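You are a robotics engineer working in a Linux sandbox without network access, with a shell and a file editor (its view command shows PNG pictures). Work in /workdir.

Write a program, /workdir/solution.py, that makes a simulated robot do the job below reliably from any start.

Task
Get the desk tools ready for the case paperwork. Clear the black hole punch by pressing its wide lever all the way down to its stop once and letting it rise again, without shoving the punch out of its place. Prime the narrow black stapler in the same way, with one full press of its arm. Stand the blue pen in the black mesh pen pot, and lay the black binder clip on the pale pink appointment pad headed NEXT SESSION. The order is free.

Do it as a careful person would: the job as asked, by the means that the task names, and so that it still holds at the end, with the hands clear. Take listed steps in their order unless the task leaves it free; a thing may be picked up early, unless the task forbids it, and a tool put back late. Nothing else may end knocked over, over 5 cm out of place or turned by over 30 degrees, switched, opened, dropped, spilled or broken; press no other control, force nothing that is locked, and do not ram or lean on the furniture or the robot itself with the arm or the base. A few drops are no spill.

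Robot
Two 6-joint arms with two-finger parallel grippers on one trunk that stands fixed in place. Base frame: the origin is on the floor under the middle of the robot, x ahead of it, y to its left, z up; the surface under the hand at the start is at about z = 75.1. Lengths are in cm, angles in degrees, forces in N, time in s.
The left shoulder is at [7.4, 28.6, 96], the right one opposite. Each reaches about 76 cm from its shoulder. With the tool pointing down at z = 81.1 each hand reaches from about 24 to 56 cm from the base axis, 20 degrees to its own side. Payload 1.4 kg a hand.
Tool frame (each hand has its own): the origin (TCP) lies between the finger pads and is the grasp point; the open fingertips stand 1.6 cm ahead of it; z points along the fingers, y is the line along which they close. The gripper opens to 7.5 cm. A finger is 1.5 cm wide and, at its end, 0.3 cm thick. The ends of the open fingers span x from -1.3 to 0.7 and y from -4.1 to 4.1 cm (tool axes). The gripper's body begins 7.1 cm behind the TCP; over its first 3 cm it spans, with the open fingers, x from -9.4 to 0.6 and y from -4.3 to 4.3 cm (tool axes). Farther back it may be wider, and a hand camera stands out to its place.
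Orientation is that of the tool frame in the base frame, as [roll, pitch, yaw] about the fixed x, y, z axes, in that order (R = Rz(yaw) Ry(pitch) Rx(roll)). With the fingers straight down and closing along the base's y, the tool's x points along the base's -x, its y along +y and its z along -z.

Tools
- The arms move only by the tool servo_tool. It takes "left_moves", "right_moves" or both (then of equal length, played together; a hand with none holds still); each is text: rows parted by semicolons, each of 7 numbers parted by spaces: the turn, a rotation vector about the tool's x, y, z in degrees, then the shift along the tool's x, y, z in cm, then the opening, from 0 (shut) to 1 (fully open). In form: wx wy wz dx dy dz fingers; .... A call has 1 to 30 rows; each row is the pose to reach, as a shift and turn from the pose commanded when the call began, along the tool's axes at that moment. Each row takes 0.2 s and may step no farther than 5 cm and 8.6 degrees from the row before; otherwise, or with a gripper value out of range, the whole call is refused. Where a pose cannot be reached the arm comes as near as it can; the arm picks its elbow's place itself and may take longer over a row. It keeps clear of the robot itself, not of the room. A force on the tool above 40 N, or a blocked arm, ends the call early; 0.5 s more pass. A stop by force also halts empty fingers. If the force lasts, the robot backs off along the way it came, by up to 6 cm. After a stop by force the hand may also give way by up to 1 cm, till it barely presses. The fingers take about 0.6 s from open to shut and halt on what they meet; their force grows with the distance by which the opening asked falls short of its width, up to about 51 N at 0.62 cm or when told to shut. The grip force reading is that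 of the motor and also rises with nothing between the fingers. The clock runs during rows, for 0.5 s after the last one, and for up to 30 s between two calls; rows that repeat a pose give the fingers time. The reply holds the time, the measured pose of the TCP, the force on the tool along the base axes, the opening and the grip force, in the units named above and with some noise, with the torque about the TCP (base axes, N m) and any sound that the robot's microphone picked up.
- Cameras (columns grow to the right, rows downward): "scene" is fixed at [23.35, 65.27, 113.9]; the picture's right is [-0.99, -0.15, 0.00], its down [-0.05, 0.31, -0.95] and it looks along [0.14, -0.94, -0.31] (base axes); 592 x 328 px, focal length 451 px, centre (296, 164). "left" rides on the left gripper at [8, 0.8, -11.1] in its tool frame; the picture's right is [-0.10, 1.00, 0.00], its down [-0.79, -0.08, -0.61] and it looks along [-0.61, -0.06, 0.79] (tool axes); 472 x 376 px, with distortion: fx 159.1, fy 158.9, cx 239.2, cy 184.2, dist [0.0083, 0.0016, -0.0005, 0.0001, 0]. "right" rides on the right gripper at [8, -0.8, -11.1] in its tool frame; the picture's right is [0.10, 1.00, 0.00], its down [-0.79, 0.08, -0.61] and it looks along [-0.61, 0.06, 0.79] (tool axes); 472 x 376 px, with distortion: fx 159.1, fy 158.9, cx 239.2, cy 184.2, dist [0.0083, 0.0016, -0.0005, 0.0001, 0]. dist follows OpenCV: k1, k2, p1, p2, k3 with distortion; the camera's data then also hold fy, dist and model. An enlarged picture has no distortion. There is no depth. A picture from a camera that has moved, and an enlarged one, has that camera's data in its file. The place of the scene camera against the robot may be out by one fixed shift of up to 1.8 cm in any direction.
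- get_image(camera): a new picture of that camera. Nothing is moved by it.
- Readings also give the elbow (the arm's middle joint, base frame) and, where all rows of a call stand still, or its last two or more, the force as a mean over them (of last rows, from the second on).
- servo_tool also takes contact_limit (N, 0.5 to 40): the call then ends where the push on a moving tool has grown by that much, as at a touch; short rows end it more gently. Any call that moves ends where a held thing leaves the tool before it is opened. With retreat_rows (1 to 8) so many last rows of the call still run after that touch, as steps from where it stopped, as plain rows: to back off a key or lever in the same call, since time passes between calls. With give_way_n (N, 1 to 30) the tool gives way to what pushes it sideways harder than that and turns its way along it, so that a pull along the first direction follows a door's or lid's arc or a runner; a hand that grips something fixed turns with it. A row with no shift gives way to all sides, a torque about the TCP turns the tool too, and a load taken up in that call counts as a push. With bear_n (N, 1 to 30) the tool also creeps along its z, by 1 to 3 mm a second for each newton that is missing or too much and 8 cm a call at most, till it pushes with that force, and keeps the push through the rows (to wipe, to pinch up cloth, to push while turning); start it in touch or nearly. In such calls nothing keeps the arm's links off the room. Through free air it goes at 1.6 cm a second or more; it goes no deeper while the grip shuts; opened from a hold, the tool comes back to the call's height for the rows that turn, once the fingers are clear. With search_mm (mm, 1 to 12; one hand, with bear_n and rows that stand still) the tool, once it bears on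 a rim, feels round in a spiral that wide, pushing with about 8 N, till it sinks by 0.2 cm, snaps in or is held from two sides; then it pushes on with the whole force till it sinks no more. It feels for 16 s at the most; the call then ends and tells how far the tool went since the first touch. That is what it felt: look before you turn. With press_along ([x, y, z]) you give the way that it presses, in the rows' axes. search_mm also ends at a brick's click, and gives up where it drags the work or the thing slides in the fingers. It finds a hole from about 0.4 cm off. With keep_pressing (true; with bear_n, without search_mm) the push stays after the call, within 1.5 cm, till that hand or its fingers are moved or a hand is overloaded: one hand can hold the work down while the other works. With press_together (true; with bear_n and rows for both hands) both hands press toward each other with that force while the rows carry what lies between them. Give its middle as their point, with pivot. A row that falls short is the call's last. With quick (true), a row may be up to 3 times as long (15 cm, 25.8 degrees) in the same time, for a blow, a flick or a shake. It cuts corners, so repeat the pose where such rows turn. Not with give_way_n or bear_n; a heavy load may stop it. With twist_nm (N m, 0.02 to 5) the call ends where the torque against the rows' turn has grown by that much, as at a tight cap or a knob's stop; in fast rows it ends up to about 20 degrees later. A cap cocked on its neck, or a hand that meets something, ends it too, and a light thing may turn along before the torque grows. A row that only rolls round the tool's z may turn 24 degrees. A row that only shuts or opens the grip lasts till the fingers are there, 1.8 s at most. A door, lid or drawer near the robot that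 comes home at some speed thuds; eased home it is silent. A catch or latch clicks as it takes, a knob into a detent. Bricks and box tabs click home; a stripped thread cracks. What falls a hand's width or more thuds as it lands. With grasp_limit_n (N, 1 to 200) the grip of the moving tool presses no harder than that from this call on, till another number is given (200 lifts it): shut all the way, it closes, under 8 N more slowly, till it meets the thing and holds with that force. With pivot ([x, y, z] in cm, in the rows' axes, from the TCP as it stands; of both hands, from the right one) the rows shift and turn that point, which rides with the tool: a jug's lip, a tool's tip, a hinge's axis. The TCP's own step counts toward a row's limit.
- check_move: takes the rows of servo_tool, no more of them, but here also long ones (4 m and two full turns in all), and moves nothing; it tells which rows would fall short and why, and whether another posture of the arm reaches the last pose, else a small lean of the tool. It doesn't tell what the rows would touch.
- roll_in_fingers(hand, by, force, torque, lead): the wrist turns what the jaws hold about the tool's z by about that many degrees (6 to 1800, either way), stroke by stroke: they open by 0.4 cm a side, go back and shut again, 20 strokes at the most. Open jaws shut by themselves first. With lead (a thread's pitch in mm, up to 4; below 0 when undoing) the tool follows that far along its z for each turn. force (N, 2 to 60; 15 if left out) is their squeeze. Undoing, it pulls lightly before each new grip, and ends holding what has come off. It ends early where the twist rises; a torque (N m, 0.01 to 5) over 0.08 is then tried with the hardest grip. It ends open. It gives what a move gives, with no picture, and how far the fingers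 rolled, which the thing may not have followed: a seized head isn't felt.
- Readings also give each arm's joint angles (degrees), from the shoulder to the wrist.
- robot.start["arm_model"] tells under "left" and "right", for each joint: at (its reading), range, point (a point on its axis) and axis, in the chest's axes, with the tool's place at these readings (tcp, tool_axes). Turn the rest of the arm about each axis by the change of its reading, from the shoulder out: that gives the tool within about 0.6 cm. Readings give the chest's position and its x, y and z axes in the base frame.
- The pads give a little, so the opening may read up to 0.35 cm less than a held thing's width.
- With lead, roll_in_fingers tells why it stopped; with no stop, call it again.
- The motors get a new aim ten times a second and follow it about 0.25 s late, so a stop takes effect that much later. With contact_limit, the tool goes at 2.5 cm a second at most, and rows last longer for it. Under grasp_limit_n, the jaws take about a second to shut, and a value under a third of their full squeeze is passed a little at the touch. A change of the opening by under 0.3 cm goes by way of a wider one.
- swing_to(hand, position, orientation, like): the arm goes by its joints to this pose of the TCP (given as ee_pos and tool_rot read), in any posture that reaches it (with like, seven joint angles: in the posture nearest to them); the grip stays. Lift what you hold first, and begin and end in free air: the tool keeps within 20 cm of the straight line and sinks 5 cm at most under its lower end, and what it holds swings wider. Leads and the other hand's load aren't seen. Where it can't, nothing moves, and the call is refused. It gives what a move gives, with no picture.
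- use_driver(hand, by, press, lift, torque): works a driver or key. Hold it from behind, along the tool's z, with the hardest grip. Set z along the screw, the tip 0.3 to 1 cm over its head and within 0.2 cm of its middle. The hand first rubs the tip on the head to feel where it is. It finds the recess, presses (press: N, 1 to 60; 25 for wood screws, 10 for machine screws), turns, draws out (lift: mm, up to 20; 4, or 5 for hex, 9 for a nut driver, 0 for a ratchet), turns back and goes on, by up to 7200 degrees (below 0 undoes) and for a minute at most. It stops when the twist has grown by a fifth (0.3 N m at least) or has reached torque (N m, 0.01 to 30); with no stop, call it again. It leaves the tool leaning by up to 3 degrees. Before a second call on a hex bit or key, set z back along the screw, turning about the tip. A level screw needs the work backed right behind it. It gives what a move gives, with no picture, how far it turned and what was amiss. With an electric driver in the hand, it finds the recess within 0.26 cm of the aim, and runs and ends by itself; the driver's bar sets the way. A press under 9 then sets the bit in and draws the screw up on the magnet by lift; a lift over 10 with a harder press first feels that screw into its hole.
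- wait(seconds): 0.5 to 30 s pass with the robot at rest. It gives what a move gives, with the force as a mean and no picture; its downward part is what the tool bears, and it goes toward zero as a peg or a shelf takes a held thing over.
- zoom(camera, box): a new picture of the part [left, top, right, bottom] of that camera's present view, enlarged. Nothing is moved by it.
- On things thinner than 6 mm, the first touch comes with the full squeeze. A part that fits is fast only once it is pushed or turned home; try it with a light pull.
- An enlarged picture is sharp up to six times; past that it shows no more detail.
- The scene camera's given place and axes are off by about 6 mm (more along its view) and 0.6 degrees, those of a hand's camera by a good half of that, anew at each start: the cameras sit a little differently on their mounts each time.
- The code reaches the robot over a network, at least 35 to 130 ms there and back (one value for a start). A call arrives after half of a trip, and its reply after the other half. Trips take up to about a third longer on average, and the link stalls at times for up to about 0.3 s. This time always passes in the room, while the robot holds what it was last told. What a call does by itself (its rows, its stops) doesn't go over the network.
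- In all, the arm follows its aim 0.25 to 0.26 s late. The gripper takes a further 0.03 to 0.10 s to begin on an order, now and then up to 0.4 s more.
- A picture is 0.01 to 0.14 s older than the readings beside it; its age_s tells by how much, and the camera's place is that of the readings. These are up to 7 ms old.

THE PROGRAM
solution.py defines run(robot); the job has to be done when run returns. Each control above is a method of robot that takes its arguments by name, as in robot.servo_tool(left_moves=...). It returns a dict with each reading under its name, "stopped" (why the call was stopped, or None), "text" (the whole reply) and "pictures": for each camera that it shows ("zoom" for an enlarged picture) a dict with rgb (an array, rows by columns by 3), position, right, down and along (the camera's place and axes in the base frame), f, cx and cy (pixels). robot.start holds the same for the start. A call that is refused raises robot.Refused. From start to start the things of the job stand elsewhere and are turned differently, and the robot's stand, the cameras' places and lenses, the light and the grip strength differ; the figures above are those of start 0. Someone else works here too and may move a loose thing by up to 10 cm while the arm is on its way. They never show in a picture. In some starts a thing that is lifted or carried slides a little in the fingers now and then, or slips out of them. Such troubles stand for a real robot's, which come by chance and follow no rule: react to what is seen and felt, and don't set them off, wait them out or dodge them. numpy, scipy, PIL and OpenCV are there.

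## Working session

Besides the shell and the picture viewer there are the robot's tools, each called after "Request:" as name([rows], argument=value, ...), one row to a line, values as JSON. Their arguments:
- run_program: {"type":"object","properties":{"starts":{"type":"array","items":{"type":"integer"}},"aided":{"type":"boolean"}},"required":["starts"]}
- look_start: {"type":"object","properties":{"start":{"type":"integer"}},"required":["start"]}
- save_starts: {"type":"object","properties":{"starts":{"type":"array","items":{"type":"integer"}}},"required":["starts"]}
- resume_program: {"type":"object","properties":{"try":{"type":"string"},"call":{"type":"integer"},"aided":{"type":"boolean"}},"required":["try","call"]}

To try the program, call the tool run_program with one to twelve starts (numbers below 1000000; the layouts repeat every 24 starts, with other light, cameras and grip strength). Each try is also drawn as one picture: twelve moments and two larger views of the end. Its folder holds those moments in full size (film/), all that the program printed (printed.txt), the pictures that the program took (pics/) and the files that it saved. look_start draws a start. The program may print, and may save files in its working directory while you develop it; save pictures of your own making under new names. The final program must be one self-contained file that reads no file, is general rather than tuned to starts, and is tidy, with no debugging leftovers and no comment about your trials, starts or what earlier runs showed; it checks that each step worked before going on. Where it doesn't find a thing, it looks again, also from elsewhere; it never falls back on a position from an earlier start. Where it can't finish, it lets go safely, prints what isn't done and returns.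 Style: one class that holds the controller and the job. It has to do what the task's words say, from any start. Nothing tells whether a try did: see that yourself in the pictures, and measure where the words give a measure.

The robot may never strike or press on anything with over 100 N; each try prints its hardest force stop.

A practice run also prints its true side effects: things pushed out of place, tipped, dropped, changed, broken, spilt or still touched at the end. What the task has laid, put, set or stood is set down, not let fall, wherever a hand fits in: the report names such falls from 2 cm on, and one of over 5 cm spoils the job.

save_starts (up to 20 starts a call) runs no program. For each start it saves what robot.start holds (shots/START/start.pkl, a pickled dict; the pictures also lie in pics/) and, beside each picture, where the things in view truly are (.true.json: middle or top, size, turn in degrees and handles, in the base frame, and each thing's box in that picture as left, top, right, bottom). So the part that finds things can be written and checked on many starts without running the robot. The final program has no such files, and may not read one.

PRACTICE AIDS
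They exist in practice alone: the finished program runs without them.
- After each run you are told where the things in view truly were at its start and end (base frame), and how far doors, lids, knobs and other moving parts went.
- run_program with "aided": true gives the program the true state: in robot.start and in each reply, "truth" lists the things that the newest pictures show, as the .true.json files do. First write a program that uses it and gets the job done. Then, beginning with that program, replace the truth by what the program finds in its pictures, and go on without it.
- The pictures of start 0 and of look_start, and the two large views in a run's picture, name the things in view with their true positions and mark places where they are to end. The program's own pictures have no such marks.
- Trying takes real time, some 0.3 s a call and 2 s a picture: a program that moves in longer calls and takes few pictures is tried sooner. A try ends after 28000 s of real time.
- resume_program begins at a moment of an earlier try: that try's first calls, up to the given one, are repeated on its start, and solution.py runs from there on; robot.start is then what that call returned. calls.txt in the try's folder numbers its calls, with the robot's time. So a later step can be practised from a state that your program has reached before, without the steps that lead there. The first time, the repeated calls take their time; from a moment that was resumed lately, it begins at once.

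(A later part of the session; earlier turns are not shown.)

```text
truly, at the end (base frame, cm): hole punch lever middle [38.5, -17.4, 80.9], turned to -0.0 degrees (shut 0.0, open 16.0); stapler arm middle [25.5, -26.8, 79.2], turned to -0.0 degrees (shut 0.0, open 9.0); pen middle [54.3, -7.2, 82.2], turned -48.0 degrees; pen pot top [52.9, -5.7, 75.5], turned 111.0 degrees; binder clip middle [57.9, -18.5, 76.8], turned -76.0 degrees; appointment pad middle [57.8, -18.8, 75.5], turned -151.0 degrees; green tapping pad middle [30.4, -44.5, 79.4], slid to -0.0 (shut 0.0, open 0.6); yellow tapping pad middle [25.5, -49.5, 79.4], slid to -0.0 (shut 0.0, open 0.6); counter pointer middle [33.5, -50.9, 78.9], turned to 0.0 degrees (shut 0.0, open 243.0); red tapping pad middle [20.5, -54.4, 79.4], slid to -0.0 (shut 0.0, open 0.6); tap counter middle [28.3, -52.3, 76.9], turned -135.0 degrees; zero button middle [26.5, -58.1, 79.3], slid to -0.0 (shut 0.0, open 0.6); stapler middle [25.6, -26.7, 76.7], turned -135.0 degrees; dial middle [13.8, -62.6, 79.9], turned to 0.0 degrees (shut 0.0, open 355.0); metronome weight middle [46.1, -64.5, 89.8], slid to -0.0 (shut -3.0, open 2.8); kitchen timer middle [13.8, -62.6, 76.8], turned -135.0 degrees
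truly, parts that move: hole punch lever turns from 0 (shut) to 16 (open) degrees: -0 at the start, -0 to 16 on the way, -0 at the end; stapler arm turns from 0 (shut) to 9 (open) degrees: -0 at the start, -0 to 9 on the way, -0 at the end; green tapping pad slides from 0 (shut) to 6 (open) mm: -0 at the start, -0 to -0 on the way, -0 at the end; yellow tapping pad slides from 0 (shut) to 6 (open) mm: -0 at the start, -0 to -0 on the way, -0 at the end; counter pointer turns from 0 (shut) to 243 (open) degrees: 0 at the start, 0 to 0 on the way, 0 at the end; red tapping pad slides from 0 (shut) to 6 (open) mm: -0 at the start, -0 to -0 on the way, -0 at the end; zero button slides from 0 (shut) to 6 (open) mm: -0 at the start, -0 to -0 on the way, -0 at the end; top desk drawer slides from 0 (shut) to 400 (open) mm: 0 at the start, 0 to 0 on the way, 0 at the end

start 404: the program ran to its end; ended at 231 s after 143 calls; force stops 0; side effects: none; picture: runs/025_start404/film.png
truly, at the start (base frame, cm): hole punch lever middle [39.3, -9.4, 80.9], turned to -0.0 degrees (shut 0.0, open 16.0); stapler arm middle [26.4, -18.9, 79.2], turned to -0.0 degrees (shut 0.0, open 9.0); pen middle [46.0, 13.5, 75.6], turned -152.0 degrees; pen pot top [57.4, 6.9, 75.5], turned 172.0 degrees; binder clip middle [36.4, 4.5, 75.9], turned 126.0 degrees; appointment pad middle [55.7, -17.6, 75.5], turned -28.0 degrees; stapler middle [26.4, -18.8, 76.7], turned -135.0 degrees; hole punch middle [40.0, -10.2, 77.0], turned -135.0 degrees; green tapping pad middle [30.4, -37.5, 79.4], slid to -0.0 (shut 0.0, open 0.6); yellow tapping pad middle [25.5, -42.4, 79.4], slid to -0.0 (shut 0.0, open 0.6); counter pointer middle [33.5, -43.9, 78.9], turned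 to 0.0 degrees (shut 0.0, open 243.0); tap counter middle [28.3, -45.2, 76.9], turned -135.0 degrees; pen pot middle [57.4, 6.9, 80.0], turned 172.0 degrees; red tapping pad middle [20.5, -47.4, 79.4], slid to -0.0 (shut 0.0, open 0.6); ink pad middle [57.8, -33.2, 75.7], turned -135.0 degrees; zero button middle [26.5, -51.0, 79.3], slid to -0.0 (shut 0.0, open 0.6)
truly, at the end (base frame, cm): hole punch lever middle [39.3, -9.4, 80.9], turned to -0.0 degrees (shut 0.0, open 16.0); stapler arm middle [26.4, -18.9, 79.2], turned to -0.0 degrees (shut 0.0, open 9.0); pen middle [58.1, 7.3, 81.3], turned 165.0 degrees; pen pot top [57.4, 6.9, 75.5], turned 171.0 degrees; binder clip middle [55.2, -18.1, 76.8], turned 104.0 degrees; appointment pad middle [55.7, -17.6, 75.5], turned -28.0 degrees; yellow tapping pad middle [25.5, -42.4, 79.4], slid to -0.0 (shut 0.0, open 0.6); green tapping pad middle [30.4, -37.5, 79.4], slid to -0.0 (shut 0.0, open 0.6); counter pointer middle [33.5, -43.9, 78.9], turned to 0.0 degrees (shut 0.0, open 243.0); red tapping pad middle [20.5, -47.4, 79.4], slid to -0.0 (shut 0.0, open 0.6); zero button middle [26.5, -51.0, 79.3], slid to -0.0 (shut 0.0, open 0.6); tap counter middle [28.3, -45.2, 76.9], turned -135.0 degrees; dial middle [13.8, -55.5, 79.9], turned to 0.0 degrees (shut 0.0, open 355.0); kitchen timer middle [13.8, -55.5, 76.8], turned -135.0 degrees; metronome catch middle [43.7, -57.0, 77.9], slid to 2.8 (shut 0.0, open 2.8); stapler middle [26.5, -18.8, 76.7], turned -135.0 degrees
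truly, parts that move: hole punch lever turns from 0 (shut) to 16 (open) degrees: -0 at the start, -0 to 16 on the way, -0 at the end; stapler arm turns from 0 (shut) to 9 (open) degrees: -0 at the start, -0 to 9 on the way, -0 at the end; green tapping pad slides from 0 (shut) to 6 (open) mm: -0 at the start, -0 to -0 on the way, -0 at the end; yellow tapping pad slides from 0 (shut) to 6 (open) mm: -0 at the start, -0 to -0 on the way, -0 at the end; counter pointer turns from 0 (shut) to 243 (open) degrees: 0 at the start, 0 to 0 on the way, 0 at the end; red tapping pad slides from 0 (shut) to 6 (open) mm: -0 at the start, -0 to -0 on the way, -0 at the end; zero button slides from 0 (shut) to 6 (open) mm: -0 at the start, -0 to -0 on the way, -0 at the end; ink pad lid turns from 0 (shut) to 180 (open) degrees: 180 at the start, 180 to 180 on the way, 180 at the end

start 405: the program ran to its end; ended at 235 s after 145 calls; force stops 0; side effects: none; picture: runs/025_start405/film.png
truly, at the start (base frame, cm): hole punch lever middle [53.1, -2.6, 80.9], turned to -0.0 degrees (shut 0.0, open 16.0); stapler arm middle [40.2, -12.1, 79.2], turned to -0.0 degrees (shut 0.0, open 9.0); pen middle [61.3, 22.7, 75.6], turned 84.0 degrees; pen pot top [63.1, 5.2, 75.5], turned -131.0 degrees; binder clip middle [39.4, 1.9, 75.9], turned -33.0 degrees; appointment pad middle [65.1, -14.3, 75.5], turned 32.0 degrees; stapler middle [40.3, -12.0, 76.7], turned -135.0 degrees; green tapping pad middle [37.5, -37.5, 79.4], slid to -0.0 (shut 0.0, open 0.6); yellow tapping pad middle [32.5, -42.4, 79.4], slid to -0.0 (shut 0.0, open 0.6); hole punch middle [53.9, -3.4, 77.0], turned -135.0 degrees; counter pointer middle [40.6, -43.9, 78.9], turned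 to 0.0 degrees (shut 0.0, open 243.0); tap counter middle [35.4, -45.2, 76.9], turned -135.0 degrees; red tapping pad middle [27.6, -47.4, 79.4], slid to -0.0 (shut 0.0, open 0.6); pen pot middle [63.1, 5.2, 80.0], turned -131.0 degrees; zero button middle [33.6, -51.0, 79.3], slid to -0.0 (shut 0.0, open 0.6)
truly, at the end (base frame, cm): hole punch lever middle [53.2, -2.6, 80.9], turned to -0.0 degrees (shut 0.0, open 16.0); stapler arm middle [40.2, -12.1, 79.2], turned to -0.0 degrees (shut 0.0, open 9.0); pen middle [64.7, 4.2, 82.1], turned -26.0 degrees; binder clip middle [65.3, -15.0, 76.8], turned -75.0 degrees; appointment pad middle [65.1, -14.3, 75.5], turned 32.0 degrees; yellow tapping pad middle [32.5, -42.4, 79.4], slid to -0.0 (shut 0.0, open 0.6); red tapping pad middle [27.6, -47.4, 79.4], slid to -0.0 (shut 0.0, open 0.6); green tapping pad middle [37.5, -37.5, 79.4], slid to -0.0 (shut 0.0, open 0.6); zero button middle [33.6, -51.0, 79.3], slid to -0.0 (shut 0.0, open 0.6); tap counter middle [35.4, -45.2, 76.9], turned -135.0 degrees; counter pointer middle [40.6, -43.9, 78.9], turned to 0.0 degrees (shut 0.0, open 243.0); dial middle [20.9, -55.5, 79.9], turned to 0.0 degrees (shut 0.0, open 355.0); kitchen timer middle [20.9, -55.5, 76.8], turned -135.0 degrees; tall glass middle [14.9, -62.9, 83.0], turned -135.0 degrees; index card middle [36.1, -61.5, 75.2], turned -133.0 degrees; stapler middle [40.3, -12.0, 76.7], turned -135.0 degrees
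truly, parts that move: hole punch lever turns from 0 (shut) to 16 (open) degrees: -0 at the start, -0 to 16 on the way, -0 at the end; stapler arm turns from 0 (shut) to 9 (open) degrees: -0 at the start, -0 to 9 on the way, -0 at the end; green tapping pad slides from 0 (shut) to 6 (open) mm: -0 at the start, -0 to -0 on the way, -0 at the end; yellow tapping pad slides from 0 (shut) to 6 (open) mm: -0 at the start, -0 to -0 on the way, -0 at the end; counter pointer turns from 0 (shut) to 243 (open) degrees: 0 at the start, 0 to 0 on the way, 0 at the end; red tapping pad slides from 0 (shut) to 6 (open) mm: -0 at the start, -0 to -0 on the way, -0 at the end; zero button slides from 0 (shut) to 6 (open) mm: -0 at the start, -0 to -0 on the way, -0 at the end; metronome weight slides from -30 (shut) to 28 (open) mm: -0 at the start, -0 to -0 on the way, -0 at the end

start 406: the program ran to its end; ended at 214 s after 137 calls; force stops 0; side effects: none; picture: runs/025_start406/film.png
truly, at the start (base frame, cm): hole punch lever middle [42.3, -13.5, 80.9], turned to -0.0 degrees (shut 0.0, open 16.0); stapler arm middle [29.4, -22.9, 79.2], turned to -0.0 degrees (shut 0.0, open 9.0); pen middle [46.9, 11.9, 75.6], turned 25.0 degrees; pen pot top [64.3, -1.7, 75.5], turned -67.0 degrees; binder clip middle [36.8, 0.2, 75.9], turned 14.0 degrees; appointment pad middle [53.0, -30.0, 75.5], turned 52.0 degrees; stapler middle [29.5, -22.8, 76.7], turned -135.0 degrees; hole punch middle [43.1, -14.2, 77.0], turned -135.0 degrees; green tapping pad middle [33.9, -41.0, 79.4], slid to -0.0 (shut 0.0, open 0.6); yellow tapping pad middle [29.0, -46.0, 79.4], slid to -0.0 (shut 0.0, open 0.6); counter pointer middle [37.0, -47.4, 78.9], turned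 to 0.0 degrees (shut 0.0, open 243.0); tap counter middle [31.8, -48.8, 76.9], turned -135.0 degrees; red tapping pad middle [24.0, -50.9, 79.4], slid to -0.0 (shut 0.0, open 0.6); zero button middle [30.1, -54.5, 79.3], slid to -0.0 (shut 0.0, open 0.6); ink pad middle [60.8, -37.2, 75.7], turned -135.0 degrees; pen pot middle [64.3, -1.7, 80.0], turned -67.0 degrees
truly, at the end (base frame, cm): hole punch lever middle [42.4, -13.5, 80.9], turned to -0.0 degrees (shut 0.0, open 16.0); stapler arm middle [29.4, -22.9, 79.2], turned to -0.0 degrees (shut 0.0, open 9.0); pen middle [64.8, -2.2, 81.3], turned -35.0 degrees; pen pot top [64.4, -1.7, 75.5], turned -67.0 degrees; binder clip middle [53.4, -30.4, 76.8], turned -90.0 degrees; appointment pad middle [53.0, -30.0, 75.5], turned 52.0 degrees; yellow tapping pad middle [29.0, -46.0, 79.4], slid to -0.0 (shut 0.0, open 0.6); green tapping pad middle [33.9, -41.0, 79.4], slid to -0.0 (shut 0.0, open 0.6); red tapping pad middle [24.0, -50.9, 79.4], slid to -0.0 (shut 0.0, open 0.6); counter pointer middle [37.0, -47.4, 78.9], turned to 0.0 degrees (shut 0.0, open 243.0); tap counter middle [31.8, -48.8, 76.9], turned -135.0 degrees; zero button middle [30.1, -54.5, 79.3], slid to -0.0 (shut 0.0, open 0.6); dial middle [17.3, -59.0, 79.9], turned to 0.0 degrees (shut 0.0, open 355.0); stapler middle [29.5, -22.8, 76.7], turned -135.0 degrees; kitchen timer middle [17.3, -59.0, 76.8], turned -135.0 degrees; index card middle [32.5, -65.1, 75.2], turned -133.0 degrees
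truly, parts that move: hole punch lever turns from 0 (shut) to 16 (open) degrees: -0 at the start, -0 to 16 on the way, -0 at the end; stapler arm turns from 0 (shut) to 9 (open) degrees: -0 at the start, -0 to 9 on the way, -0 at the end; green tapping pad slides from 0 (shut) to 6 (open) mm: -0 at the start, -0 to -0 on the way, -0 at the end; yellow tapping pad slides from 0 (shut) to 6 (open) mm: -0 at the start, -0 to -0 on the way, -0 at the end; counter pointer turns from 0 (shut) to 243 (open) degrees: 0 at the start, 0 to 0 on the way, 0 at the end; red tapping pad slides from 0 (shut) to 6 (open) mm: -0 at the start, -0 to -0 on the way, -0 at the end; zero button slides from 0 (shut) to 6 (open) mm: -0 at the start, -0 to -0 on the way, -0 at the end; top desk drawer slides from 0 (shut) to 400 (open) mm: 0 at the start, 0 to 0 on the way, 0 at the end

start 407: the program ran to its end; ended at 267 s after 161 calls; force stops 0; side effects: none; picture: runs/025_start407/film.png
truly, at the start (base frame, cm): hole punch lever middle [45.8, -10.0, 80.9], turned to -0.0 degrees (shut 0.0, open 16.0); stapler arm middle [32.9, -19.5, 79.2], turned to -0.0 degrees (shut 0.0, open 9.0); pen middle [46.9, 9.3, 75.6], turned -134.0 degrees; pen pot top [57.2, -1.9, 75.5], turned -98.0 degrees; binder clip middle [40.2, 8.0, 75.9], turned -50.0 degrees; appointment pad middle [60.1, -18.8, 75.5], turned -113.0 degrees; stapler middle [33.0, -19.4, 76.7], turned -135.0 degrees; hole punch middle [46.5, -10.7, 77.0], turned -135.0 degrees; pen pot middle [57.2, -1.9, 80.0], turned -98.0 degrees; green tapping pad middle [30.4, -44.5, 79.4], slid to -0.0 (shut 0.0, open 0.6); yellow tapping pad middle [25.5, -49.5, 79.4], slid to -0.0 (shut 0.0, open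 0.6); counter pointer middle [33.5, -50.9, 78.9], turned to 0.0 degrees (shut 0.0, open 243.0); tap counter middle [28.3, -52.3, 76.9], turned -135.0 degrees
truly, at the end (base frame, cm): hole punch lever middle [45.8, -10.0, 80.9], turned to -0.0 degrees (shut 0.0, open 16.0); stapler arm middle [32.9, -19.5, 79.2], turned to -0.0 degrees (shut 0.0, open 9.0); pen middle [57.5, -2.5, 81.4], turned 152.0 degrees; pen pot top [57.2, -1.9, 75.5], turned -98.0 degrees; binder clip middle [59.9, -18.8, 76.8], turned -78.0 degrees; appointment pad middle [60.1, -18.8, 75.5], turned -113.0 degrees; green tapping pad middle [30.4, -44.5, 79.4], slid to -0.0 (shut 0.0, open 0.6); yellow tapping pad middle [25.5, -49.5, 79.4], slid to -0.0 (shut 0.0, open 0.6); counter pointer middle [33.5, -50.9, 78.9], turned to 0.0 degrees (shut 0.0, open 243.0); red tapping pad middle [20.5, -54.4, 79.4], slid to -0.0 (shut 0.0, open 0.6); tap counter middle [28.3, -52.3, 76.9], turned -135.0 degrees; zero button middle [26.5, -58.0, 79.3], slid to -0.0 (shut 0.0, open 0.6); stapler middle [33.0, -19.4, 76.7], turned -135.0 degrees; dial middle [13.8, -62.6, 79.9], turned to 0.0 degrees (shut 0.0, open 355.0); metronome weight middle [46.1, -64.5, 89.8], slid to -0.0 (shut -3.0, open 2.8); kitchen timer middle [13.8, -62.6, 76.8], turned -135.0 degrees
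truly, parts that move: hole punch lever turns from 0 (shut) to 16 (open) degrees: -0 at the start, -0 to 16 on the way, -0 at the end; stapler arm turns from 0 (shut) to 9 (open) degrees: -0 at the start, -0 to 9 on the way, -0 at the end; green tapping pad slides from 0 (shut) to 6 (open) mm: -0 at the start, -0 to -0 on the way, -0 at the end; yellow tapping pad slides from 0 (shut) to 6 (open) mm: -0 at the start, -0 to -0 on the way, -0 at the end; counter pointer turns from 0 (shut) to 243 (open) degrees: 0 at the start, 0 to 0 on the way, 0 at the end; top desk drawer slides from 0 (shut) to 400 (open) mm: 0 at the start, 0 to 0 on the way, 0 at the end; red tapping pad slides from 0 (shut) to 6 (open) mm: -0 at the start, -0 to -0 on the way, -0 at the end; zero button slides from 0 (shut) to 6 (open) mm: -0 at the start, -0 to -0 on the way, -0 at the end

start 408: the program ran to its end; ended at 223 s after 135 calls; force stops 0; side effects: none; picture: runs/025_start408/film.png
truly, at the start (base frame, cm): hole punch lever middle [38.4, -10.3, 80.9], turned to -0.0 degrees (shut 0.0, open 16.0); stapler arm middle [25.5, -19.8, 79.2], turned to -0.0 degrees (shut 0.0, open 9.0); pen middle [48.2, 6.7, 75.6], turned -143.0 degrees; pen pot top [55.6, -0.1, 75.5], turned 147.0 degrees; binder clip middle [18.8, -7.5, 75.9], turned 132.0 degrees; appointment pad middle [53.5, -21.8, 75.5], turned -147.0 degrees; stapler middle [25.6, -19.7, 76.7], turned -135.0 degrees; hole punch middle [39.2, -11.0, 77.0], turned -135.0 degrees; green tapping pad middle [30.4, -37.5, 79.4], slid to -0.0 (shut 0.0, open 0.6); yellow tapping pad middle [25.5, -42.4, 79.4], slid to -0.0 (shut 0.0, open 0.6); counter pointer middle [33.5, -43.9, 78.9], turned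 to 0.0 degrees (shut 0.0, open 243.0); tap counter middle [28.3, -45.3, 76.9], turned -135.0 degrees; red tapping pad middle [20.5, -47.4, 79.4], slid to -0.0 (shut 0.0, open 0.6); ink pad middle [57.0, -34.0, 75.7], turned -135.0 degrees; pen pot middle [55.6, -0.1, 80.0], turned 147.0 degrees; zero button middle [26.5, -51.0, 79.3], slid to -0.0 (shut 0.0, open 0.6)
truly, at the end (base frame, cm): hole punch lever middle [38.5, -10.3, 80.9], turned to -0.0 degrees (shut 0.0, open 16.0); stapler arm middle [25.5, -19.8, 79.2], turned to -0.0 degrees (shut 0.0, open 9.0); pen middle [56.1, -0.2, 81.3], turned 148.0 degrees; pen pot top [55.7, -0.1, 75.5], turned 147.0 degrees; binder clip middle [51.6, -22.0, 76.8], turned 101.0 degrees; appointment pad middle [53.5, -21.8, 75.5], turned -147.0 degrees; yellow tapping pad middle [25.5, -42.4, 79.4], slid to -0.0 (shut 0.0, open 0.6); green tapping pad middle [30.4, -37.5, 79.4], slid to -0.0 (shut 0.0, open 0.6); counter pointer middle [33.5, -43.9, 78.9], turned to 0.0 degrees (shut 0.0, open 243.0); red tapping pad middle [20.5, -47.4, 79.4], slid to -0.0 (shut 0.0, open 0.6); zero button middle [26.5, -51.0, 79.3], slid to -0.0 (shut 0.0, open 0.6); tap counter middle [28.3, -45.3, 76.9], turned -135.0 degrees; metronome weight middle [46.1, -57.4, 89.8], slid to -0.0 (shut -3.0, open 2.8); dial middle [13.8, -55.5, 79.9], turned to 0.0 degrees (shut 0.0, open 355.0); kitchen timer middle [13.8, -55.5, 76.8], turned -135.0 degrees; stapler middle [25.6, -19.7, 76.7], turned -135.0 degrees
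truly, parts that move: hole punch lever turns from 0 (shut) to 16 (open) degrees: -0 at the start, -0 to 16 on the way, -0 at the end; stapler arm turns from 0 (shut) to 9 (open) degrees: -0 at the start, -0 to 9 on the way, -0 at the end; green tapping pad slides from 0 (shut) to 6 (open) mm: -0 at the start, -0 to -0 on the way, -0 at the end; yellow tapping pad slides from 0 (shut) to 6 (open) mm: -0 at the start, -0 to -0 on the way, -0 at the end; counter pointer turns from 0 (shut) to 243 (open) degrees: 0 at the start, 0 to 0 on the way, 0 at the end; red tapping pad slides from 0 (shut) to 6 (open) mm: -0 at the start, -0 to -0 on the way, -0 at the end; zero button slides from 0 (shut) to 6 (open) mm: -0 at the start, -0 to -0 on the way, -0 at the end; top desk drawer slides from 0 (shut) to 400 (open) mm: 0 at the start, 0 to 0 on the way, 0 at the end

start 409: the program ran to its end; ended at 217 s after 134 calls; force stops 0; side effects: none; picture: runs/025_start409/film.png
truly, at the start (base frame, cm): hole punch lever middle [45.2, -10.6, 80.9], turned to -0.0 degrees (shut 0.0, open 16.0); stapler arm middle [32.3, -20.0, 79.2], turned to -0.0 degrees (shut 0.0, open 9.0); pen middle [47.7, 4.3, 75.6], turned 42.0 degrees; pen pot top [61.3, 3.9, 75.5], turned -128.0 degrees; binder clip middle [31.8, -3.5, 75.9], turned -57.0 degrees; appointment pad middle [47.9, -29.9, 75.5], turned 180.0 degrees; stapler middle [32.4, -19.9, 76.7], turned -135.0 degrees; green tapping pad middle [30.4, -44.5, 79.4], slid to -0.0 (shut 0.0, open 0.6); hole punch middle [46.0, -11.3, 77.0], turned -135.0 degrees; yellow tapping pad middle [25.5, -49.5, 79.4], slid to -0.0 (shut 0.0, open 0.6); counter pointer middle [33.5, -50.9, 78.9], turned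 to 0.0 degrees (shut 0.0, open 243.0); tap counter middle [28.3, -52.3, 76.9], turned -135.0 degrees; red tapping pad middle [20.5, -54.4, 79.4], slid to -0.0 (shut 0.0, open 0.6); zero button middle [26.5, -58.0, 79.3], slid to -0.0 (shut 0.0, open 0.6); pen pot middle [61.3, 3.9, 80.0], turned -128.0 degrees; hourglass middle [55.9, -53.0, 81.3], turned -135.0 degrees
truly, at the end (base frame, cm): hole punch lever middle [45.3, -10.6, 80.9], turned to -0.0 degrees (shut 0.0, open 16.0); stapler arm middle [32.3, -20.0, 79.2], turned to -0.0 degrees (shut 0.0, open 9.0); pen middle [62.0, 4.2, 81.3], turned 165.0 degrees; pen pot top [61.3, 3.9, 75.5], turned -128.0 degrees; binder clip middle [48.0, -29.7, 76.8], turned -89.0 degrees; appointment pad middle [47.9, -29.9, 75.5], turned 180.0 degrees; green tapping pad middle [30.4, -44.5, 79.4], slid to -0.0 (shut 0.0, open 0.6); yellow tapping pad middle [25.5, -49.5, 79.4], slid to -0.0 (shut 0.0, open 0.6); counter pointer middle [33.5, -50.9, 78.9], turned to 0.0 degrees (shut 0.0, open 243.0); tap counter middle [28.3, -52.3, 76.9], turned -135.0 degrees; red tapping pad middle [20.5, -54.4, 79.4], slid to -0.0 (shut 0.0, open 0.6); zero button middle [26.5, -58.0, 79.3], slid to -0.0 (shut 0.0, open 0.6); stapler middle [32.4, -19.9, 76.7], turned -135.0 degrees; dial middle [13.8, -62.6, 79.9], turned to 0.0 degrees (shut 0.0, open 355.0); kitchen timer middle [13.8, -62.6, 76.8], turned -135.0 degrees; metronome catch middle [43.7, -64.1, 77.9], slid to 2.8 (shut 0.0, open 2.8)
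truly, parts that move: hole punch lever turns from 0 (shut) to 16 (open) degrees: -0 at the start, -0 to 16 on the way, -0 at the end; stapler arm turns from 0 (shut) to 9 (open) degrees: -0 at the start, -0 to 9 on the way, -0 at the end; green tapping pad slides from 0 (shut) to 6 (open) mm: -0 at the start, -0 to -0 on the way, -0 at the end; yellow tapping pad slides from 0 (shut) to 6 (open) mm: -0 at the start, -0 to -0 on the way, -0 at the end; counter pointer turns from 0 (shut) to 243 (open) degrees: 0 at the start, 0 to 0 on the way, 0 at the end; red tapping pad slides from 0 (shut) to 6 (open) mm: -0 at the start, -0 to -0 on the way, -0 at the end; zero button slides from 0 (shut) to 6 (open) mm: -0 at the start, -0 to -0 on the way, -0 at the end; ink pad lid turns from 0 (shut) to 180 (open) degrees: 180 at the start, 180 to 180 on the way, 180 at the end

start 410: the program ran to its end; ended at 234 s after 144 calls; force stops 0; side effects: none; picture: runs/025_start410/film.png
truly, at the start (base frame, cm): hole punch lever middle [38.7, -10.0, 80.9], turned to -0.0 degrees (shut 0.0, open 16.0); stapler arm middle [25.8, -19.5, 79.2], turned to -0.0 degrees (shut 0.0, open 9.0); pen middle [33.5, 6.2, 75.6], turned -88.0 degrees; pen pot top [54.2, 4.7, 75.5], turned -18.0 degrees; binder clip middle [22.1, -6.4, 75.9], turned -140.0 degrees; appointment pad middle [53.7, -18.6, 75.5], turned 141.0 degrees; stapler middle [25.9, -19.4, 76.7], turned -135.0 degrees; hole punch middle [39.5, -10.7, 77.0], turned -135.0 degrees; green tapping pad middle [30.4, -37.5, 79.4], slid to -0.0 (shut 0.0, open 0.6); yellow tapping pad middle [25.5, -42.4, 79.4], slid to -0.0 (shut 0.0, open 0.6); counter pointer middle [33.5, -43.9, 78.9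], turned to 0.0 degrees (shut 0.0, open 243.0); tap counter middle [28.3, -45.3, 76.9], turned -135.0 degrees; pen pot middle [54.2, 4.7, 80.0], turned -18.0 degrees; red tapping pad middle [20.5, -47.4, 79.4], slid to -0.0 (shut 0.0, open 0.6); ink pad middle [57.2, -33.8, 75.7], turned -135.0 degrees; zero button middle [26.5, -51.0, 79.3], slid to -0.0 (shut 0.0, open 0.6)
truly, at the end (base frame, cm): hole punch lever middle [38.7, -10.0, 80.9], turned to -0.0 degrees (shut 0.0, open 16.0); stapler arm middle [25.8, -19.5, 79.2], turned to -0.0 degrees (shut 0.0, open 9.0); pen middle [54.5, 5.2, 81.3], turned -138.0 degrees; pen pot top [54.2, 4.7, 75.5], turned -18.0 degrees; binder clip middle [54.4, -18.2, 76.8], turned -75.0 degrees; appointment pad middle [53.7, -18.6, 75.5], turned 141.0 degrees; yellow tapping pad middle [25.5, -42.4, 79.4], slid to -0.0 (shut 0.0, open 0.6); green tapping pad middle [30.4, -37.5, 79.4], slid to -0.0 (shut 0.0, open 0.6); counter pointer middle [33.5, -43.9, 78.9], turned to 0.0 degrees (shut 0.0, open 243.0); red tapping pad middle [20.5, -47.4, 79.4], slid to -0.0 (shut 0.0, open 0.6); zero button middle [26.5, -51.0, 79.3], slid to -0.0 (shut 0.0, open 0.6); tap counter middle [28.3, -45.3, 76.9], turned -135.0 degrees; metronome weight middle [46.1, -57.4, 89.8], slid to -0.0 (shut -3.0, open 2.8); dial middle [13.8, -55.5, 79.9], turned to 0.0 degrees (shut 0.0, open 355.0); kitchen timer middle [13.8, -55.5, 76.8], turned -135.0 degrees; metronome catch middle [43.7, -57.0, 77.9], slid to 2.8 (shut 0.0, open 2.8)
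truly, parts that move: hole punch lever turns from 0 (shut) to 16 (open) degrees: -0 at the start, -0 to 16 on the way, -0 at the end; stapler arm turns from 0 (shut) to 9 (open) degrees: -0 at the start, -0 to 9 on the way, -0 at the end; green tapping pad slides from 0 (shut) to 6 (open) mm: -0 at the start, -0 to -0 on the way, -0 at the end; yellow tapping pad slides from 0 (shut) to 6 (open) mm: -0 at the start, -0 to -0 on the way, -0 at the end; counter pointer turns from 0 (shut) to 243 (open) degrees: 0 at the start, 0 to 0 on the way, 0 at the end; red tapping pad slides from 0 (shut) to 6 (open) mm: -0 at the start, -0 to -0 on the way, -0 at the end; zero button slides from 0 (shut) to 6 (open) mm: -0 at the start, -0 to -0 on the way, -0 at the end; ink pad lid turns from 0 (shut) to 180 (open) degrees: 180 at the start, 180 to 180 on the way, 180 at the end

start 411: the program ran to its end; ended at 236 s after 143 calls; force stops 0; side effects: none; picture: runs/025_start411/film.png
truly, at the start (base frame, cm): hole punch lever middle [44.0, -11.8, 80.9], turned to -0.0 degrees (shut 0.0, open 16.0); stapler arm middle [31.0, -21.3, 79.2], turned to -0.0 degrees (shut 0.0, open 9.0); pen middle [55.9, 15.0, 75.6], turned 47.0 degrees; pen pot top [60.7, 5.0, 75.5], turned -172.0 degrees; binder clip middle [40.8, 6.2, 75.9], turned 95.0 degrees; appointment pad middle [67.8, -12.6, 75.5], turned -109.0 degrees; stapler middle [31.1, -21.2, 76.7], turned -135.0 degrees; hole punch middle [44.7, -12.6, 77.0], turned -135.0 degrees; green tapping pad middle [33.9, -41.0, 79.4], slid to -0.0 (shut 0.0, open 0.6); yellow tapping pad middle [29.0, -46.0, 79.4], slid to -0.0 (shut 0.0, open 0.6); pen pot middle [60.7, 5.0, 80.0], turned -172.0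 degrees; counter pointer middle [37.0, -47.4, 78.9], turned to 0.0 degrees (shut 0.0, open 243.0); tap counter middle [31.8, -48.8, 76.9], turned -135.0 degrees; red tapping pad middle [24.1, -50.9, 79.4], slid to -0.0 (shut 0.0, open 0.6); zero button middle [30.1, -54.5, 79.3], slid to -0.0 (shut 0.0, open 0.6)
truly, at the end (base frame, cm): hole punch lever middle [44.0, -11.8, 80.9], turned to -0.0 degrees (shut 0.0, open 16.0); stapler arm middle [31.0, -21.3, 79.2], turned to -0.0 degrees (shut 0.0, open 9.0); pen middle [62.7, 4.2, 82.2], turned 146.0 degrees; pen pot top [60.8, 5.0, 75.5], turned -172.0 degrees; binder clip middle [67.5, -12.6, 76.8], turned 105.0 degrees; appointment pad middle [67.8, -12.6, 75.5], turned -109.0 degrees; yellow tapping pad middle [29.0, -46.0, 79.4], slid to -0.0 (shut 0.0, open 0.6); green tapping pad middle [33.9, -41.0, 79.4], slid to -0.0 (shut 0.0, open 0.6); red tapping pad middle [24.1, -50.9, 79.4], slid to -0.0 (shut 0.0, open 0.6); counter pointer middle [37.0, -47.4, 78.9], turned to 0.0 degrees (shut 0.0, open 243.0); tap counter middle [31.8, -48.8, 76.9], turned -135.0 degrees; zero button middle [30.1, -54.5, 79.3], slid to -0.0 (shut 0.0, open 0.6); dial middle [17.3, -59.0, 79.9], turned to 0.0 degrees (shut 0.0, open 355.0); stapler middle [31.1, -21.2, 76.7], turned -135.0 degrees; kitchen timer middle [17.3, -59.0, 76.8], turned -135.0 degrees; index card middle [32.5, -65.0, 75.2], turned -133.0 degrees
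truly, parts that move: hole punch lever turns from 0 (shut) to 16 (open) degrees: -0 at the start, -0 to 16 on the way, -0 at the end; stapler arm turns from 0 (shut) to 9 (open) degrees: -0 at the start, -0 to 9 on the way, -0 at the end; green tapping pad slides from 0 (shut) to 6 (open) mm: -0 at the start, -0 to -0 on the way, -0 at the end; yellow tapping pad slides from 0 (shut) to 6 (open) mm: -0 at the start, -0 to -0 on the way, -0 at the end; counter pointer turns from 0 (shut) to 243 (open) degrees: 0 at the start, 0 to 0 on the way, 0 at the end; red tapping pad slides from 0 (shut) to 6 (open) mm: -0 at the start, -0 to -0 on the way, -0 at the end; zero button slides from 0 (shut) to 6 (open) mm: -0 at the start, -0 to -0 on the way, -0 at the end; top desk drawer slides from 0 (shut) to 400 (open) mm: 0 at the start, 0 to 0 on the way, 0 at the end
```

```bash
cd /workdir; cmp solution.py dev/job.py && cmp solution.py /tmp/job_025.py && echo same; wc -l solution.py; ls
```

```text
same
1590 solution.py
dev
pics
runs
shots
solution.py
src
start0
view
```

Request:
run_program(starts=[412,413,414,415,416,417,418,419,420,421,422,423])

```text
start 412: the program ran to its end; ended at 244 s after 154 calls; force stops 0; side effects: none; picture: runs/026_start412/film.png
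truly, at the start (base frame, cm): hole punch lever middle [42.3, -5.9, 80.9], turned to -0.0 degrees (shut 0.0, open 16.0); stapler arm middle [29.3, -15.4, 79.2], turned to -0.0 degrees (shut 0.0, open 9.0); pen middle [53.8, 4.9, 75.6], turned 129.0 degrees; pen pot top [61.9, 9.9, 75.5], turned 131.0 degrees; binder clip middle [39.9, 8.4, 75.9], turned 132.0 degrees; appointment pad middle [62.4, -9.3, 75.5], turned -68.0 degrees; stapler middle [29.4, -15.3, 76.7], turned -135.0 degrees; hole punch middle [43.0, -6.6, 77.0], turned -135.0 degrees; green tapping pad middle [33.9, -41.0, 79.4], slid to -0.0 (shut 0.0, open 0.6); yellow tapping pad middle [29.0, -46.0, 79.4], slid to -0.0 (shut 0.0, open 0.6); counter pointer middle [37.0, -47.4, 78.9], turned to 0.0 degrees (shut 0.0, open 243.0); pen pot middle [61.9, 9.9, 80.0], turned 131.0 degrees; tap counter middle [31.8, -48.8, 76.9], turned -135.0 degrees; red tapping pad middle [24.1, -50.9, 79.4], slid to -0.0 (shut 0.0, open 0.6); ink pad middle [60.8, -29.7, 75.7], turned -135.0 degrees; zero button middle [30.1, -54.5, 79.3], slid to -0.0 (shut 0.0, open 0.6)
truly, at the end (base frame, cm): hole punch lever middle [42.3, -5.9, 80.9], turned to -0.0 degrees (shut 0.0, open 16.0); stapler arm middle [29.3, -15.4, 79.2], turned to -0.0 degrees (shut 0.0, open 9.0); pen middle [63.4, 11.4, 82.1], turned -138.0 degrees; pen pot top [61.9, 9.9, 75.5], turned 131.0 degrees; binder clip middle [61.5, -9.7, 76.8], turned 112.0 degrees; appointment pad middle [62.4, -9.2, 75.5], turned -68.0 degrees; green tapping pad middle [33.9, -41.0, 79.4], slid to -0.0 (shut 0.0, open 0.6); yellow tapping pad middle [29.0, -46.0, 79.4], slid to -0.0 (shut 0.0, open 0.6); red tapping pad middle [24.1, -50.9, 79.4], slid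 to -0.0 (shut 0.0, open 0.6); counter pointer middle [37.0, -47.4, 78.9], turned to 0.0 degrees (shut 0.0, open 243.0); tap counter middle [31.8, -48.8, 76.9], turned -135.0 degrees; zero button middle [30.1, -54.5, 79.3], slid to -0.0 (shut 0.0, open 0.6); dial middle [17.3, -59.0, 79.9], turned to 0.0 degrees (shut 0.0, open 355.0); metronome weight middle [49.7, -60.9, 89.8], slid to -0.0 (shut -3.0, open 2.8); kitchen timer middle [17.3, -59.0, 76.8], turned -135.0 degrees; stapler middle [29.4, -15.3, 76.7], turned -135.0 degrees
truly, parts that move: hole punch lever turns from 0 (shut) to 16 (open) degrees: -0 at the start, -0 to 16 on the way, -0 at the end; stapler arm turns from 0 (shut) to 9 (open) degrees: -0 at the start, -0 to 9 on the way, -0 at the end; green tapping pad slides from 0 (shut) to 6 (open) mm: -0 at the start, -0 to -0 on the way, -0 at the end; yellow tapping pad slides from 0 (shut) to 6 (open) mm: -0 at the start, -0 to -0 on the way, -0 at the end; counter pointer turns from 0 (shut) to 243 (open) degrees: 0 at the start, 0 to 0 on the way, 0 at the end; red tapping pad slides from 0 (shut) to 6 (open) mm: -0 at the start, -0 to -0 on the way, -0 at the end; zero button slides from 0 (shut) to 6 (open) mm: -0 at the start, -0 to -0 on the way, -0 at the end; ink pad lid turns from 0 (shut) to 180 (open) degrees: 180 at the start, 180 to 180 on the way, 180 at the end

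start 413: the program ran to its end; ended at 226 s after 142 calls; force stops 0; side effects: none; picture: runs/026_start413/film.png
truly, at the start (base frame, cm): hole punch lever middle [43.9, -11.9, 80.9], turned to -0.0 degrees (shut 0.0, open 16.0); stapler arm middle [30.9, -21.4, 79.2], turned to -0.0 degrees (shut 0.0, open 9.0); pen middle [48.6, 9.8, 75.6], turned 9.0 degrees; pen pot top [66.8, 7.2, 75.5], turned -49.0 degrees; binder clip middle [33.2, 0.6, 75.9], turned -78.0 degrees; appointment pad middle [54.2, -24.8, 75.5], turned 63.0 degrees; stapler middle [31.0, -21.3, 76.7], turned -135.0 degrees; green tapping pad middle [33.9, -41.0, 79.4], slid to -0.0 (shut 0.0, open 0.6); hole punch middle [44.6, -12.7, 77.0], turned -135.0 degrees; yellow tapping pad middle [29.0, -46.0, 79.4], slid to -0.0 (shut 0.0, open 0.6); counter pointer middle [37.0, -47.4, 78.9], turned to 0.0 degrees (shut 0.0, open 243.0); tap counter middle [31.8, -48.8, 76.9], turned -135.0 degrees; red tapping pad middle [24.0, -50.9, 79.4], slid to -0.0 (shut 0.0, open 0.6); zero button middle [30.1, -54.5, 79.3], slid to -0.0 (shut 0.0, open 0.6); ink pad middle [62.4, -35.7, 75.7], turned -135.0 degrees; hourglass middle [59.4, -49.5, 81.3], turned -135.0 degrees
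truly, at the end (base frame, cm): hole punch lever middle [43.9, -11.9, 80.9], turned to -0.0 degrees (shut 0.0, open 16.0); stapler arm middle [31.0, -21.4, 79.2], turned to -0.0 degrees (shut 0.0, open 9.0); pen middle [68.6, 6.3, 82.1], turned -26.0 degrees; pen pot top [66.8, 7.2, 75.5], turned -49.0 degrees; binder clip middle [54.8, -25.0, 76.8], turned -84.0 degrees; appointment pad middle [54.2, -24.8, 75.5], turned 63.0 degrees; yellow tapping pad middle [29.0, -46.0, 79.4], slid to -0.0 (shut 0.0, open 0.6); green tapping pad middle [33.9, -41.0, 79.4], slid to -0.0 (shut 0.0, open 0.6); red tapping pad middle [24.0, -50.9, 79.4], slid to -0.0 (shut 0.0, open 0.6); counter pointer middle [37.0, -47.4, 78.9], turned to 0.0 degrees (shut 0.0, open 243.0); tap counter middle [31.8, -48.8, 76.9], turned -135.0 degrees; zero button middle [30.1, -54.5, 79.3], slid to -0.0 (shut 0.0, open 0.6); dial middle [17.3, -59.0, 79.9], turned to 0.0 degrees (shut 0.0, open 355.0); stapler middle [31.1, -21.3, 76.7], turned -135.0 degrees; kitchen timer middle [17.3, -59.0, 76.8], turned -135.0 degrees; index card middle [32.5, -65.1, 75.2], turned -133.0 degrees
truly, parts that move: hole punch lever turns from 0 (shut) to 16 (open) degrees: -0 at the start, -0 to 16 on the way, -0 at the end; stapler arm turns from 0 (shut) to 9 (open) degrees: -0 at the start, -0 to 9 on the way, -0 at the end; green tapping pad slides from 0 (shut) to 6 (open) mm: -0 at the start, -0 to -0 on the way, -0 at the end; yellow tapping pad slides from 0 (shut) to 6 (open) mm: -0 at the start, -0 to -0 on the way, -0 at the end; counter pointer turns from 0 (shut) to 243 (open) degrees: 0 at the start, 0 to 0 on the way, 0 at the end; red tapping pad slides from 0 (shut) to 6 (open) mm: -0 at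 the start, -0 to -0 on the way, -0 at the end; zero button slides from 0 (shut) to 6 (open) mm: -0 at the start, -0 to -0 on the way, -0 at the end; metronome weight slides from -30 (shut) to 28 (open) mm: -0 at the start, -0 to -0 on the way, -0 at the end

start 414: the program ran to its end; ended at 240 s after 143 calls; force stops 0; side effects: none; picture: runs/026_start414/film.png
truly, at the start (base frame, cm): hole punch lever middle [46.4, -2.3, 80.9], turned to -0.0 degrees (shut 0.0, open 16.0); stapler arm middle [33.5, -11.8, 79.2], turned to -0.0 degrees (shut 0.0, open 9.0); pen middle [53.1, 20.2, 75.6], turned -77.0 degrees; pen pot top [64.8, 12.3, 75.5], turned -34.0 degrees; binder clip middle [34.3, 5.3, 75.9], turned -156.0 degrees; appointment pad middle [65.3, -6.6, 75.5], turned -20.0 degrees; stapler middle [33.6, -11.7, 76.7], turned -135.0 degrees; hole punch middle [47.2, -3.0, 77.0], turned -135.0 degrees; green tapping pad middle [30.4, -37.5, 79.4], slid to -0.0 (shut 0.0, open 0.6); yellow tapping pad middle [25.5, -42.4, 79.4], slid to -0.0 (shut 0.0, open 0.6); counter pointer middle [33.5, -43.9, 78.9], turned to 0.0 degrees (shut 0.0, open 243.0); pen pot middle [64.8, 12.3, 80.0], turned -34.0 degrees; tap counter middle [28.3, -45.3, 76.9], turned -135.0 degrees; ink pad middle [64.9, -26.1, 75.7], turned -135.0 degrees
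truly, at the end (base frame, cm): hole punch lever middle [46.5, -2.3, 80.9], turned to -0.0 degrees (shut 0.0, open 16.0); stapler arm middle [33.5, -11.8, 79.2], turned to -0.0 degrees (shut 0.0, open 9.0); pen middle [65.3, 12.4, 81.3], turned 174.0 degrees; pen pot top [64.8, 12.3, 75.5], turned -34.0 degrees; binder clip middle [64.5, -7.4, 76.8], turned 113.0 degrees; appointment pad middle [65.2, -6.6, 75.5], turned -20.0 degrees; yellow tapping pad middle [25.5, -42.4, 79.4], slid to -0.0 (shut 0.0, open 0.6); green tapping pad middle [30.4, -37.5, 79.4], slid to -0.0 (shut 0.0, open 0.6); counter pointer middle [33.5, -43.9, 78.9], turned to 0.0 degrees (shut 0.0, open 243.0); red tapping pad middle [20.5, -47.4, 79.4], slid to -0.0 (shut 0.0, open 0.6); zero button middle [26.5, -51.0, 79.3], slid to -0.0 (shut 0.0, open 0.6); tap counter middle [28.3, -45.3, 76.9], turned -135.0 degrees; dial middle [13.8, -55.5, 79.9], turned to 0.0 degrees (shut 0.0, open 355.0); kitchen timer middle [13.8, -55.5, 76.8], turned -135.0 degrees; metronome catch middle [43.7, -57.0, 77.9], slid to 2.8 (shut 0.0, open 2.8); index card middle [29.0, -61.5, 75.2], turned -133.0 degrees
truly, parts that move: hole punch lever turns from 0 (shut) to 16 (open) degrees: -0 at the start, -0 to 16 on the way, -0 at the end; stapler arm turns from 0 (shut) to 9 (open) degrees: -0 at the start, -0 to 9 on the way, -0 at the end; green tapping pad slides from 0 (shut) to 6 (open) mm: -0 at the start, -0 to -0 on the way, -0 at the end; yellow tapping pad slides from 0 (shut) to 6 (open) mm: -0 at the start, -0 to -0 on the way, -0 at the end; counter pointer turns from 0 (shut) to 243 (open) degrees: 0 at the start, 0 to 0 on the way, 0 at the end; top desk drawer slides from 0 (shut) to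 400 (open) mm: 0 at the start, 0 to 0 on the way, 0 at the end; red tapping pad slides from 0 (shut) to 6 (open) mm: -0 at the start, -0 to -0 on the way, -0 at the end; metronome catch slides from 0 (shut) to 28 (open) mm: 28 at the start, 28 to 28 on the way, 28 at the end

start 415: the program ran to its end; ended at 240 s after 141 calls; force stops 0; side effects: none; picture: runs/026_start415/film.png
truly, at the start (base frame, cm): hole punch lever middle [47.0, -1.7, 80.9], turned to -0.0 degrees (shut 0.0, open 16.0); stapler arm middle [34.1, -11.2, 79.2], turned to -0.0 degrees (shut 0.0, open 9.0); pen middle [55.9, 19.0, 75.6], turned 84.0 degrees; pen pot top [62.8, 10.6, 75.5], turned 141.0 degrees; binder clip middle [32.6, 2.1, 75.9], turned 152.0 degrees; appointment pad middle [62.5, -11.0, 75.5], turned 120.0 degrees; stapler middle [34.2, -11.1, 76.7], turned -135.0 degrees; hole punch middle [47.7, -2.5, 77.0], turned -135.0 degrees; green tapping pad middle [30.4, -37.5, 79.4], slid to -0.0 (shut 0.0, open 0.6); yellow tapping pad middle [25.5, -42.4, 79.4], slid to -0.0 (shut 0.0, open 0.6); counter pointer middle [33.5, -43.9, 78.9], turned to 0.0 degrees (shut 0.0, open 243.0); pen pot middle [62.8, 10.6, 80.0], turned 141.0 degrees; tap counter middle [28.3, -45.3, 76.9], turned -135.0 degrees; red tapping pad middle [20.5, -47.4, 79.4], slid to -0.0 (shut 0.0, open 0.6); ink pad middle [65.5, -25.5, 75.7], turned -135.0 degrees
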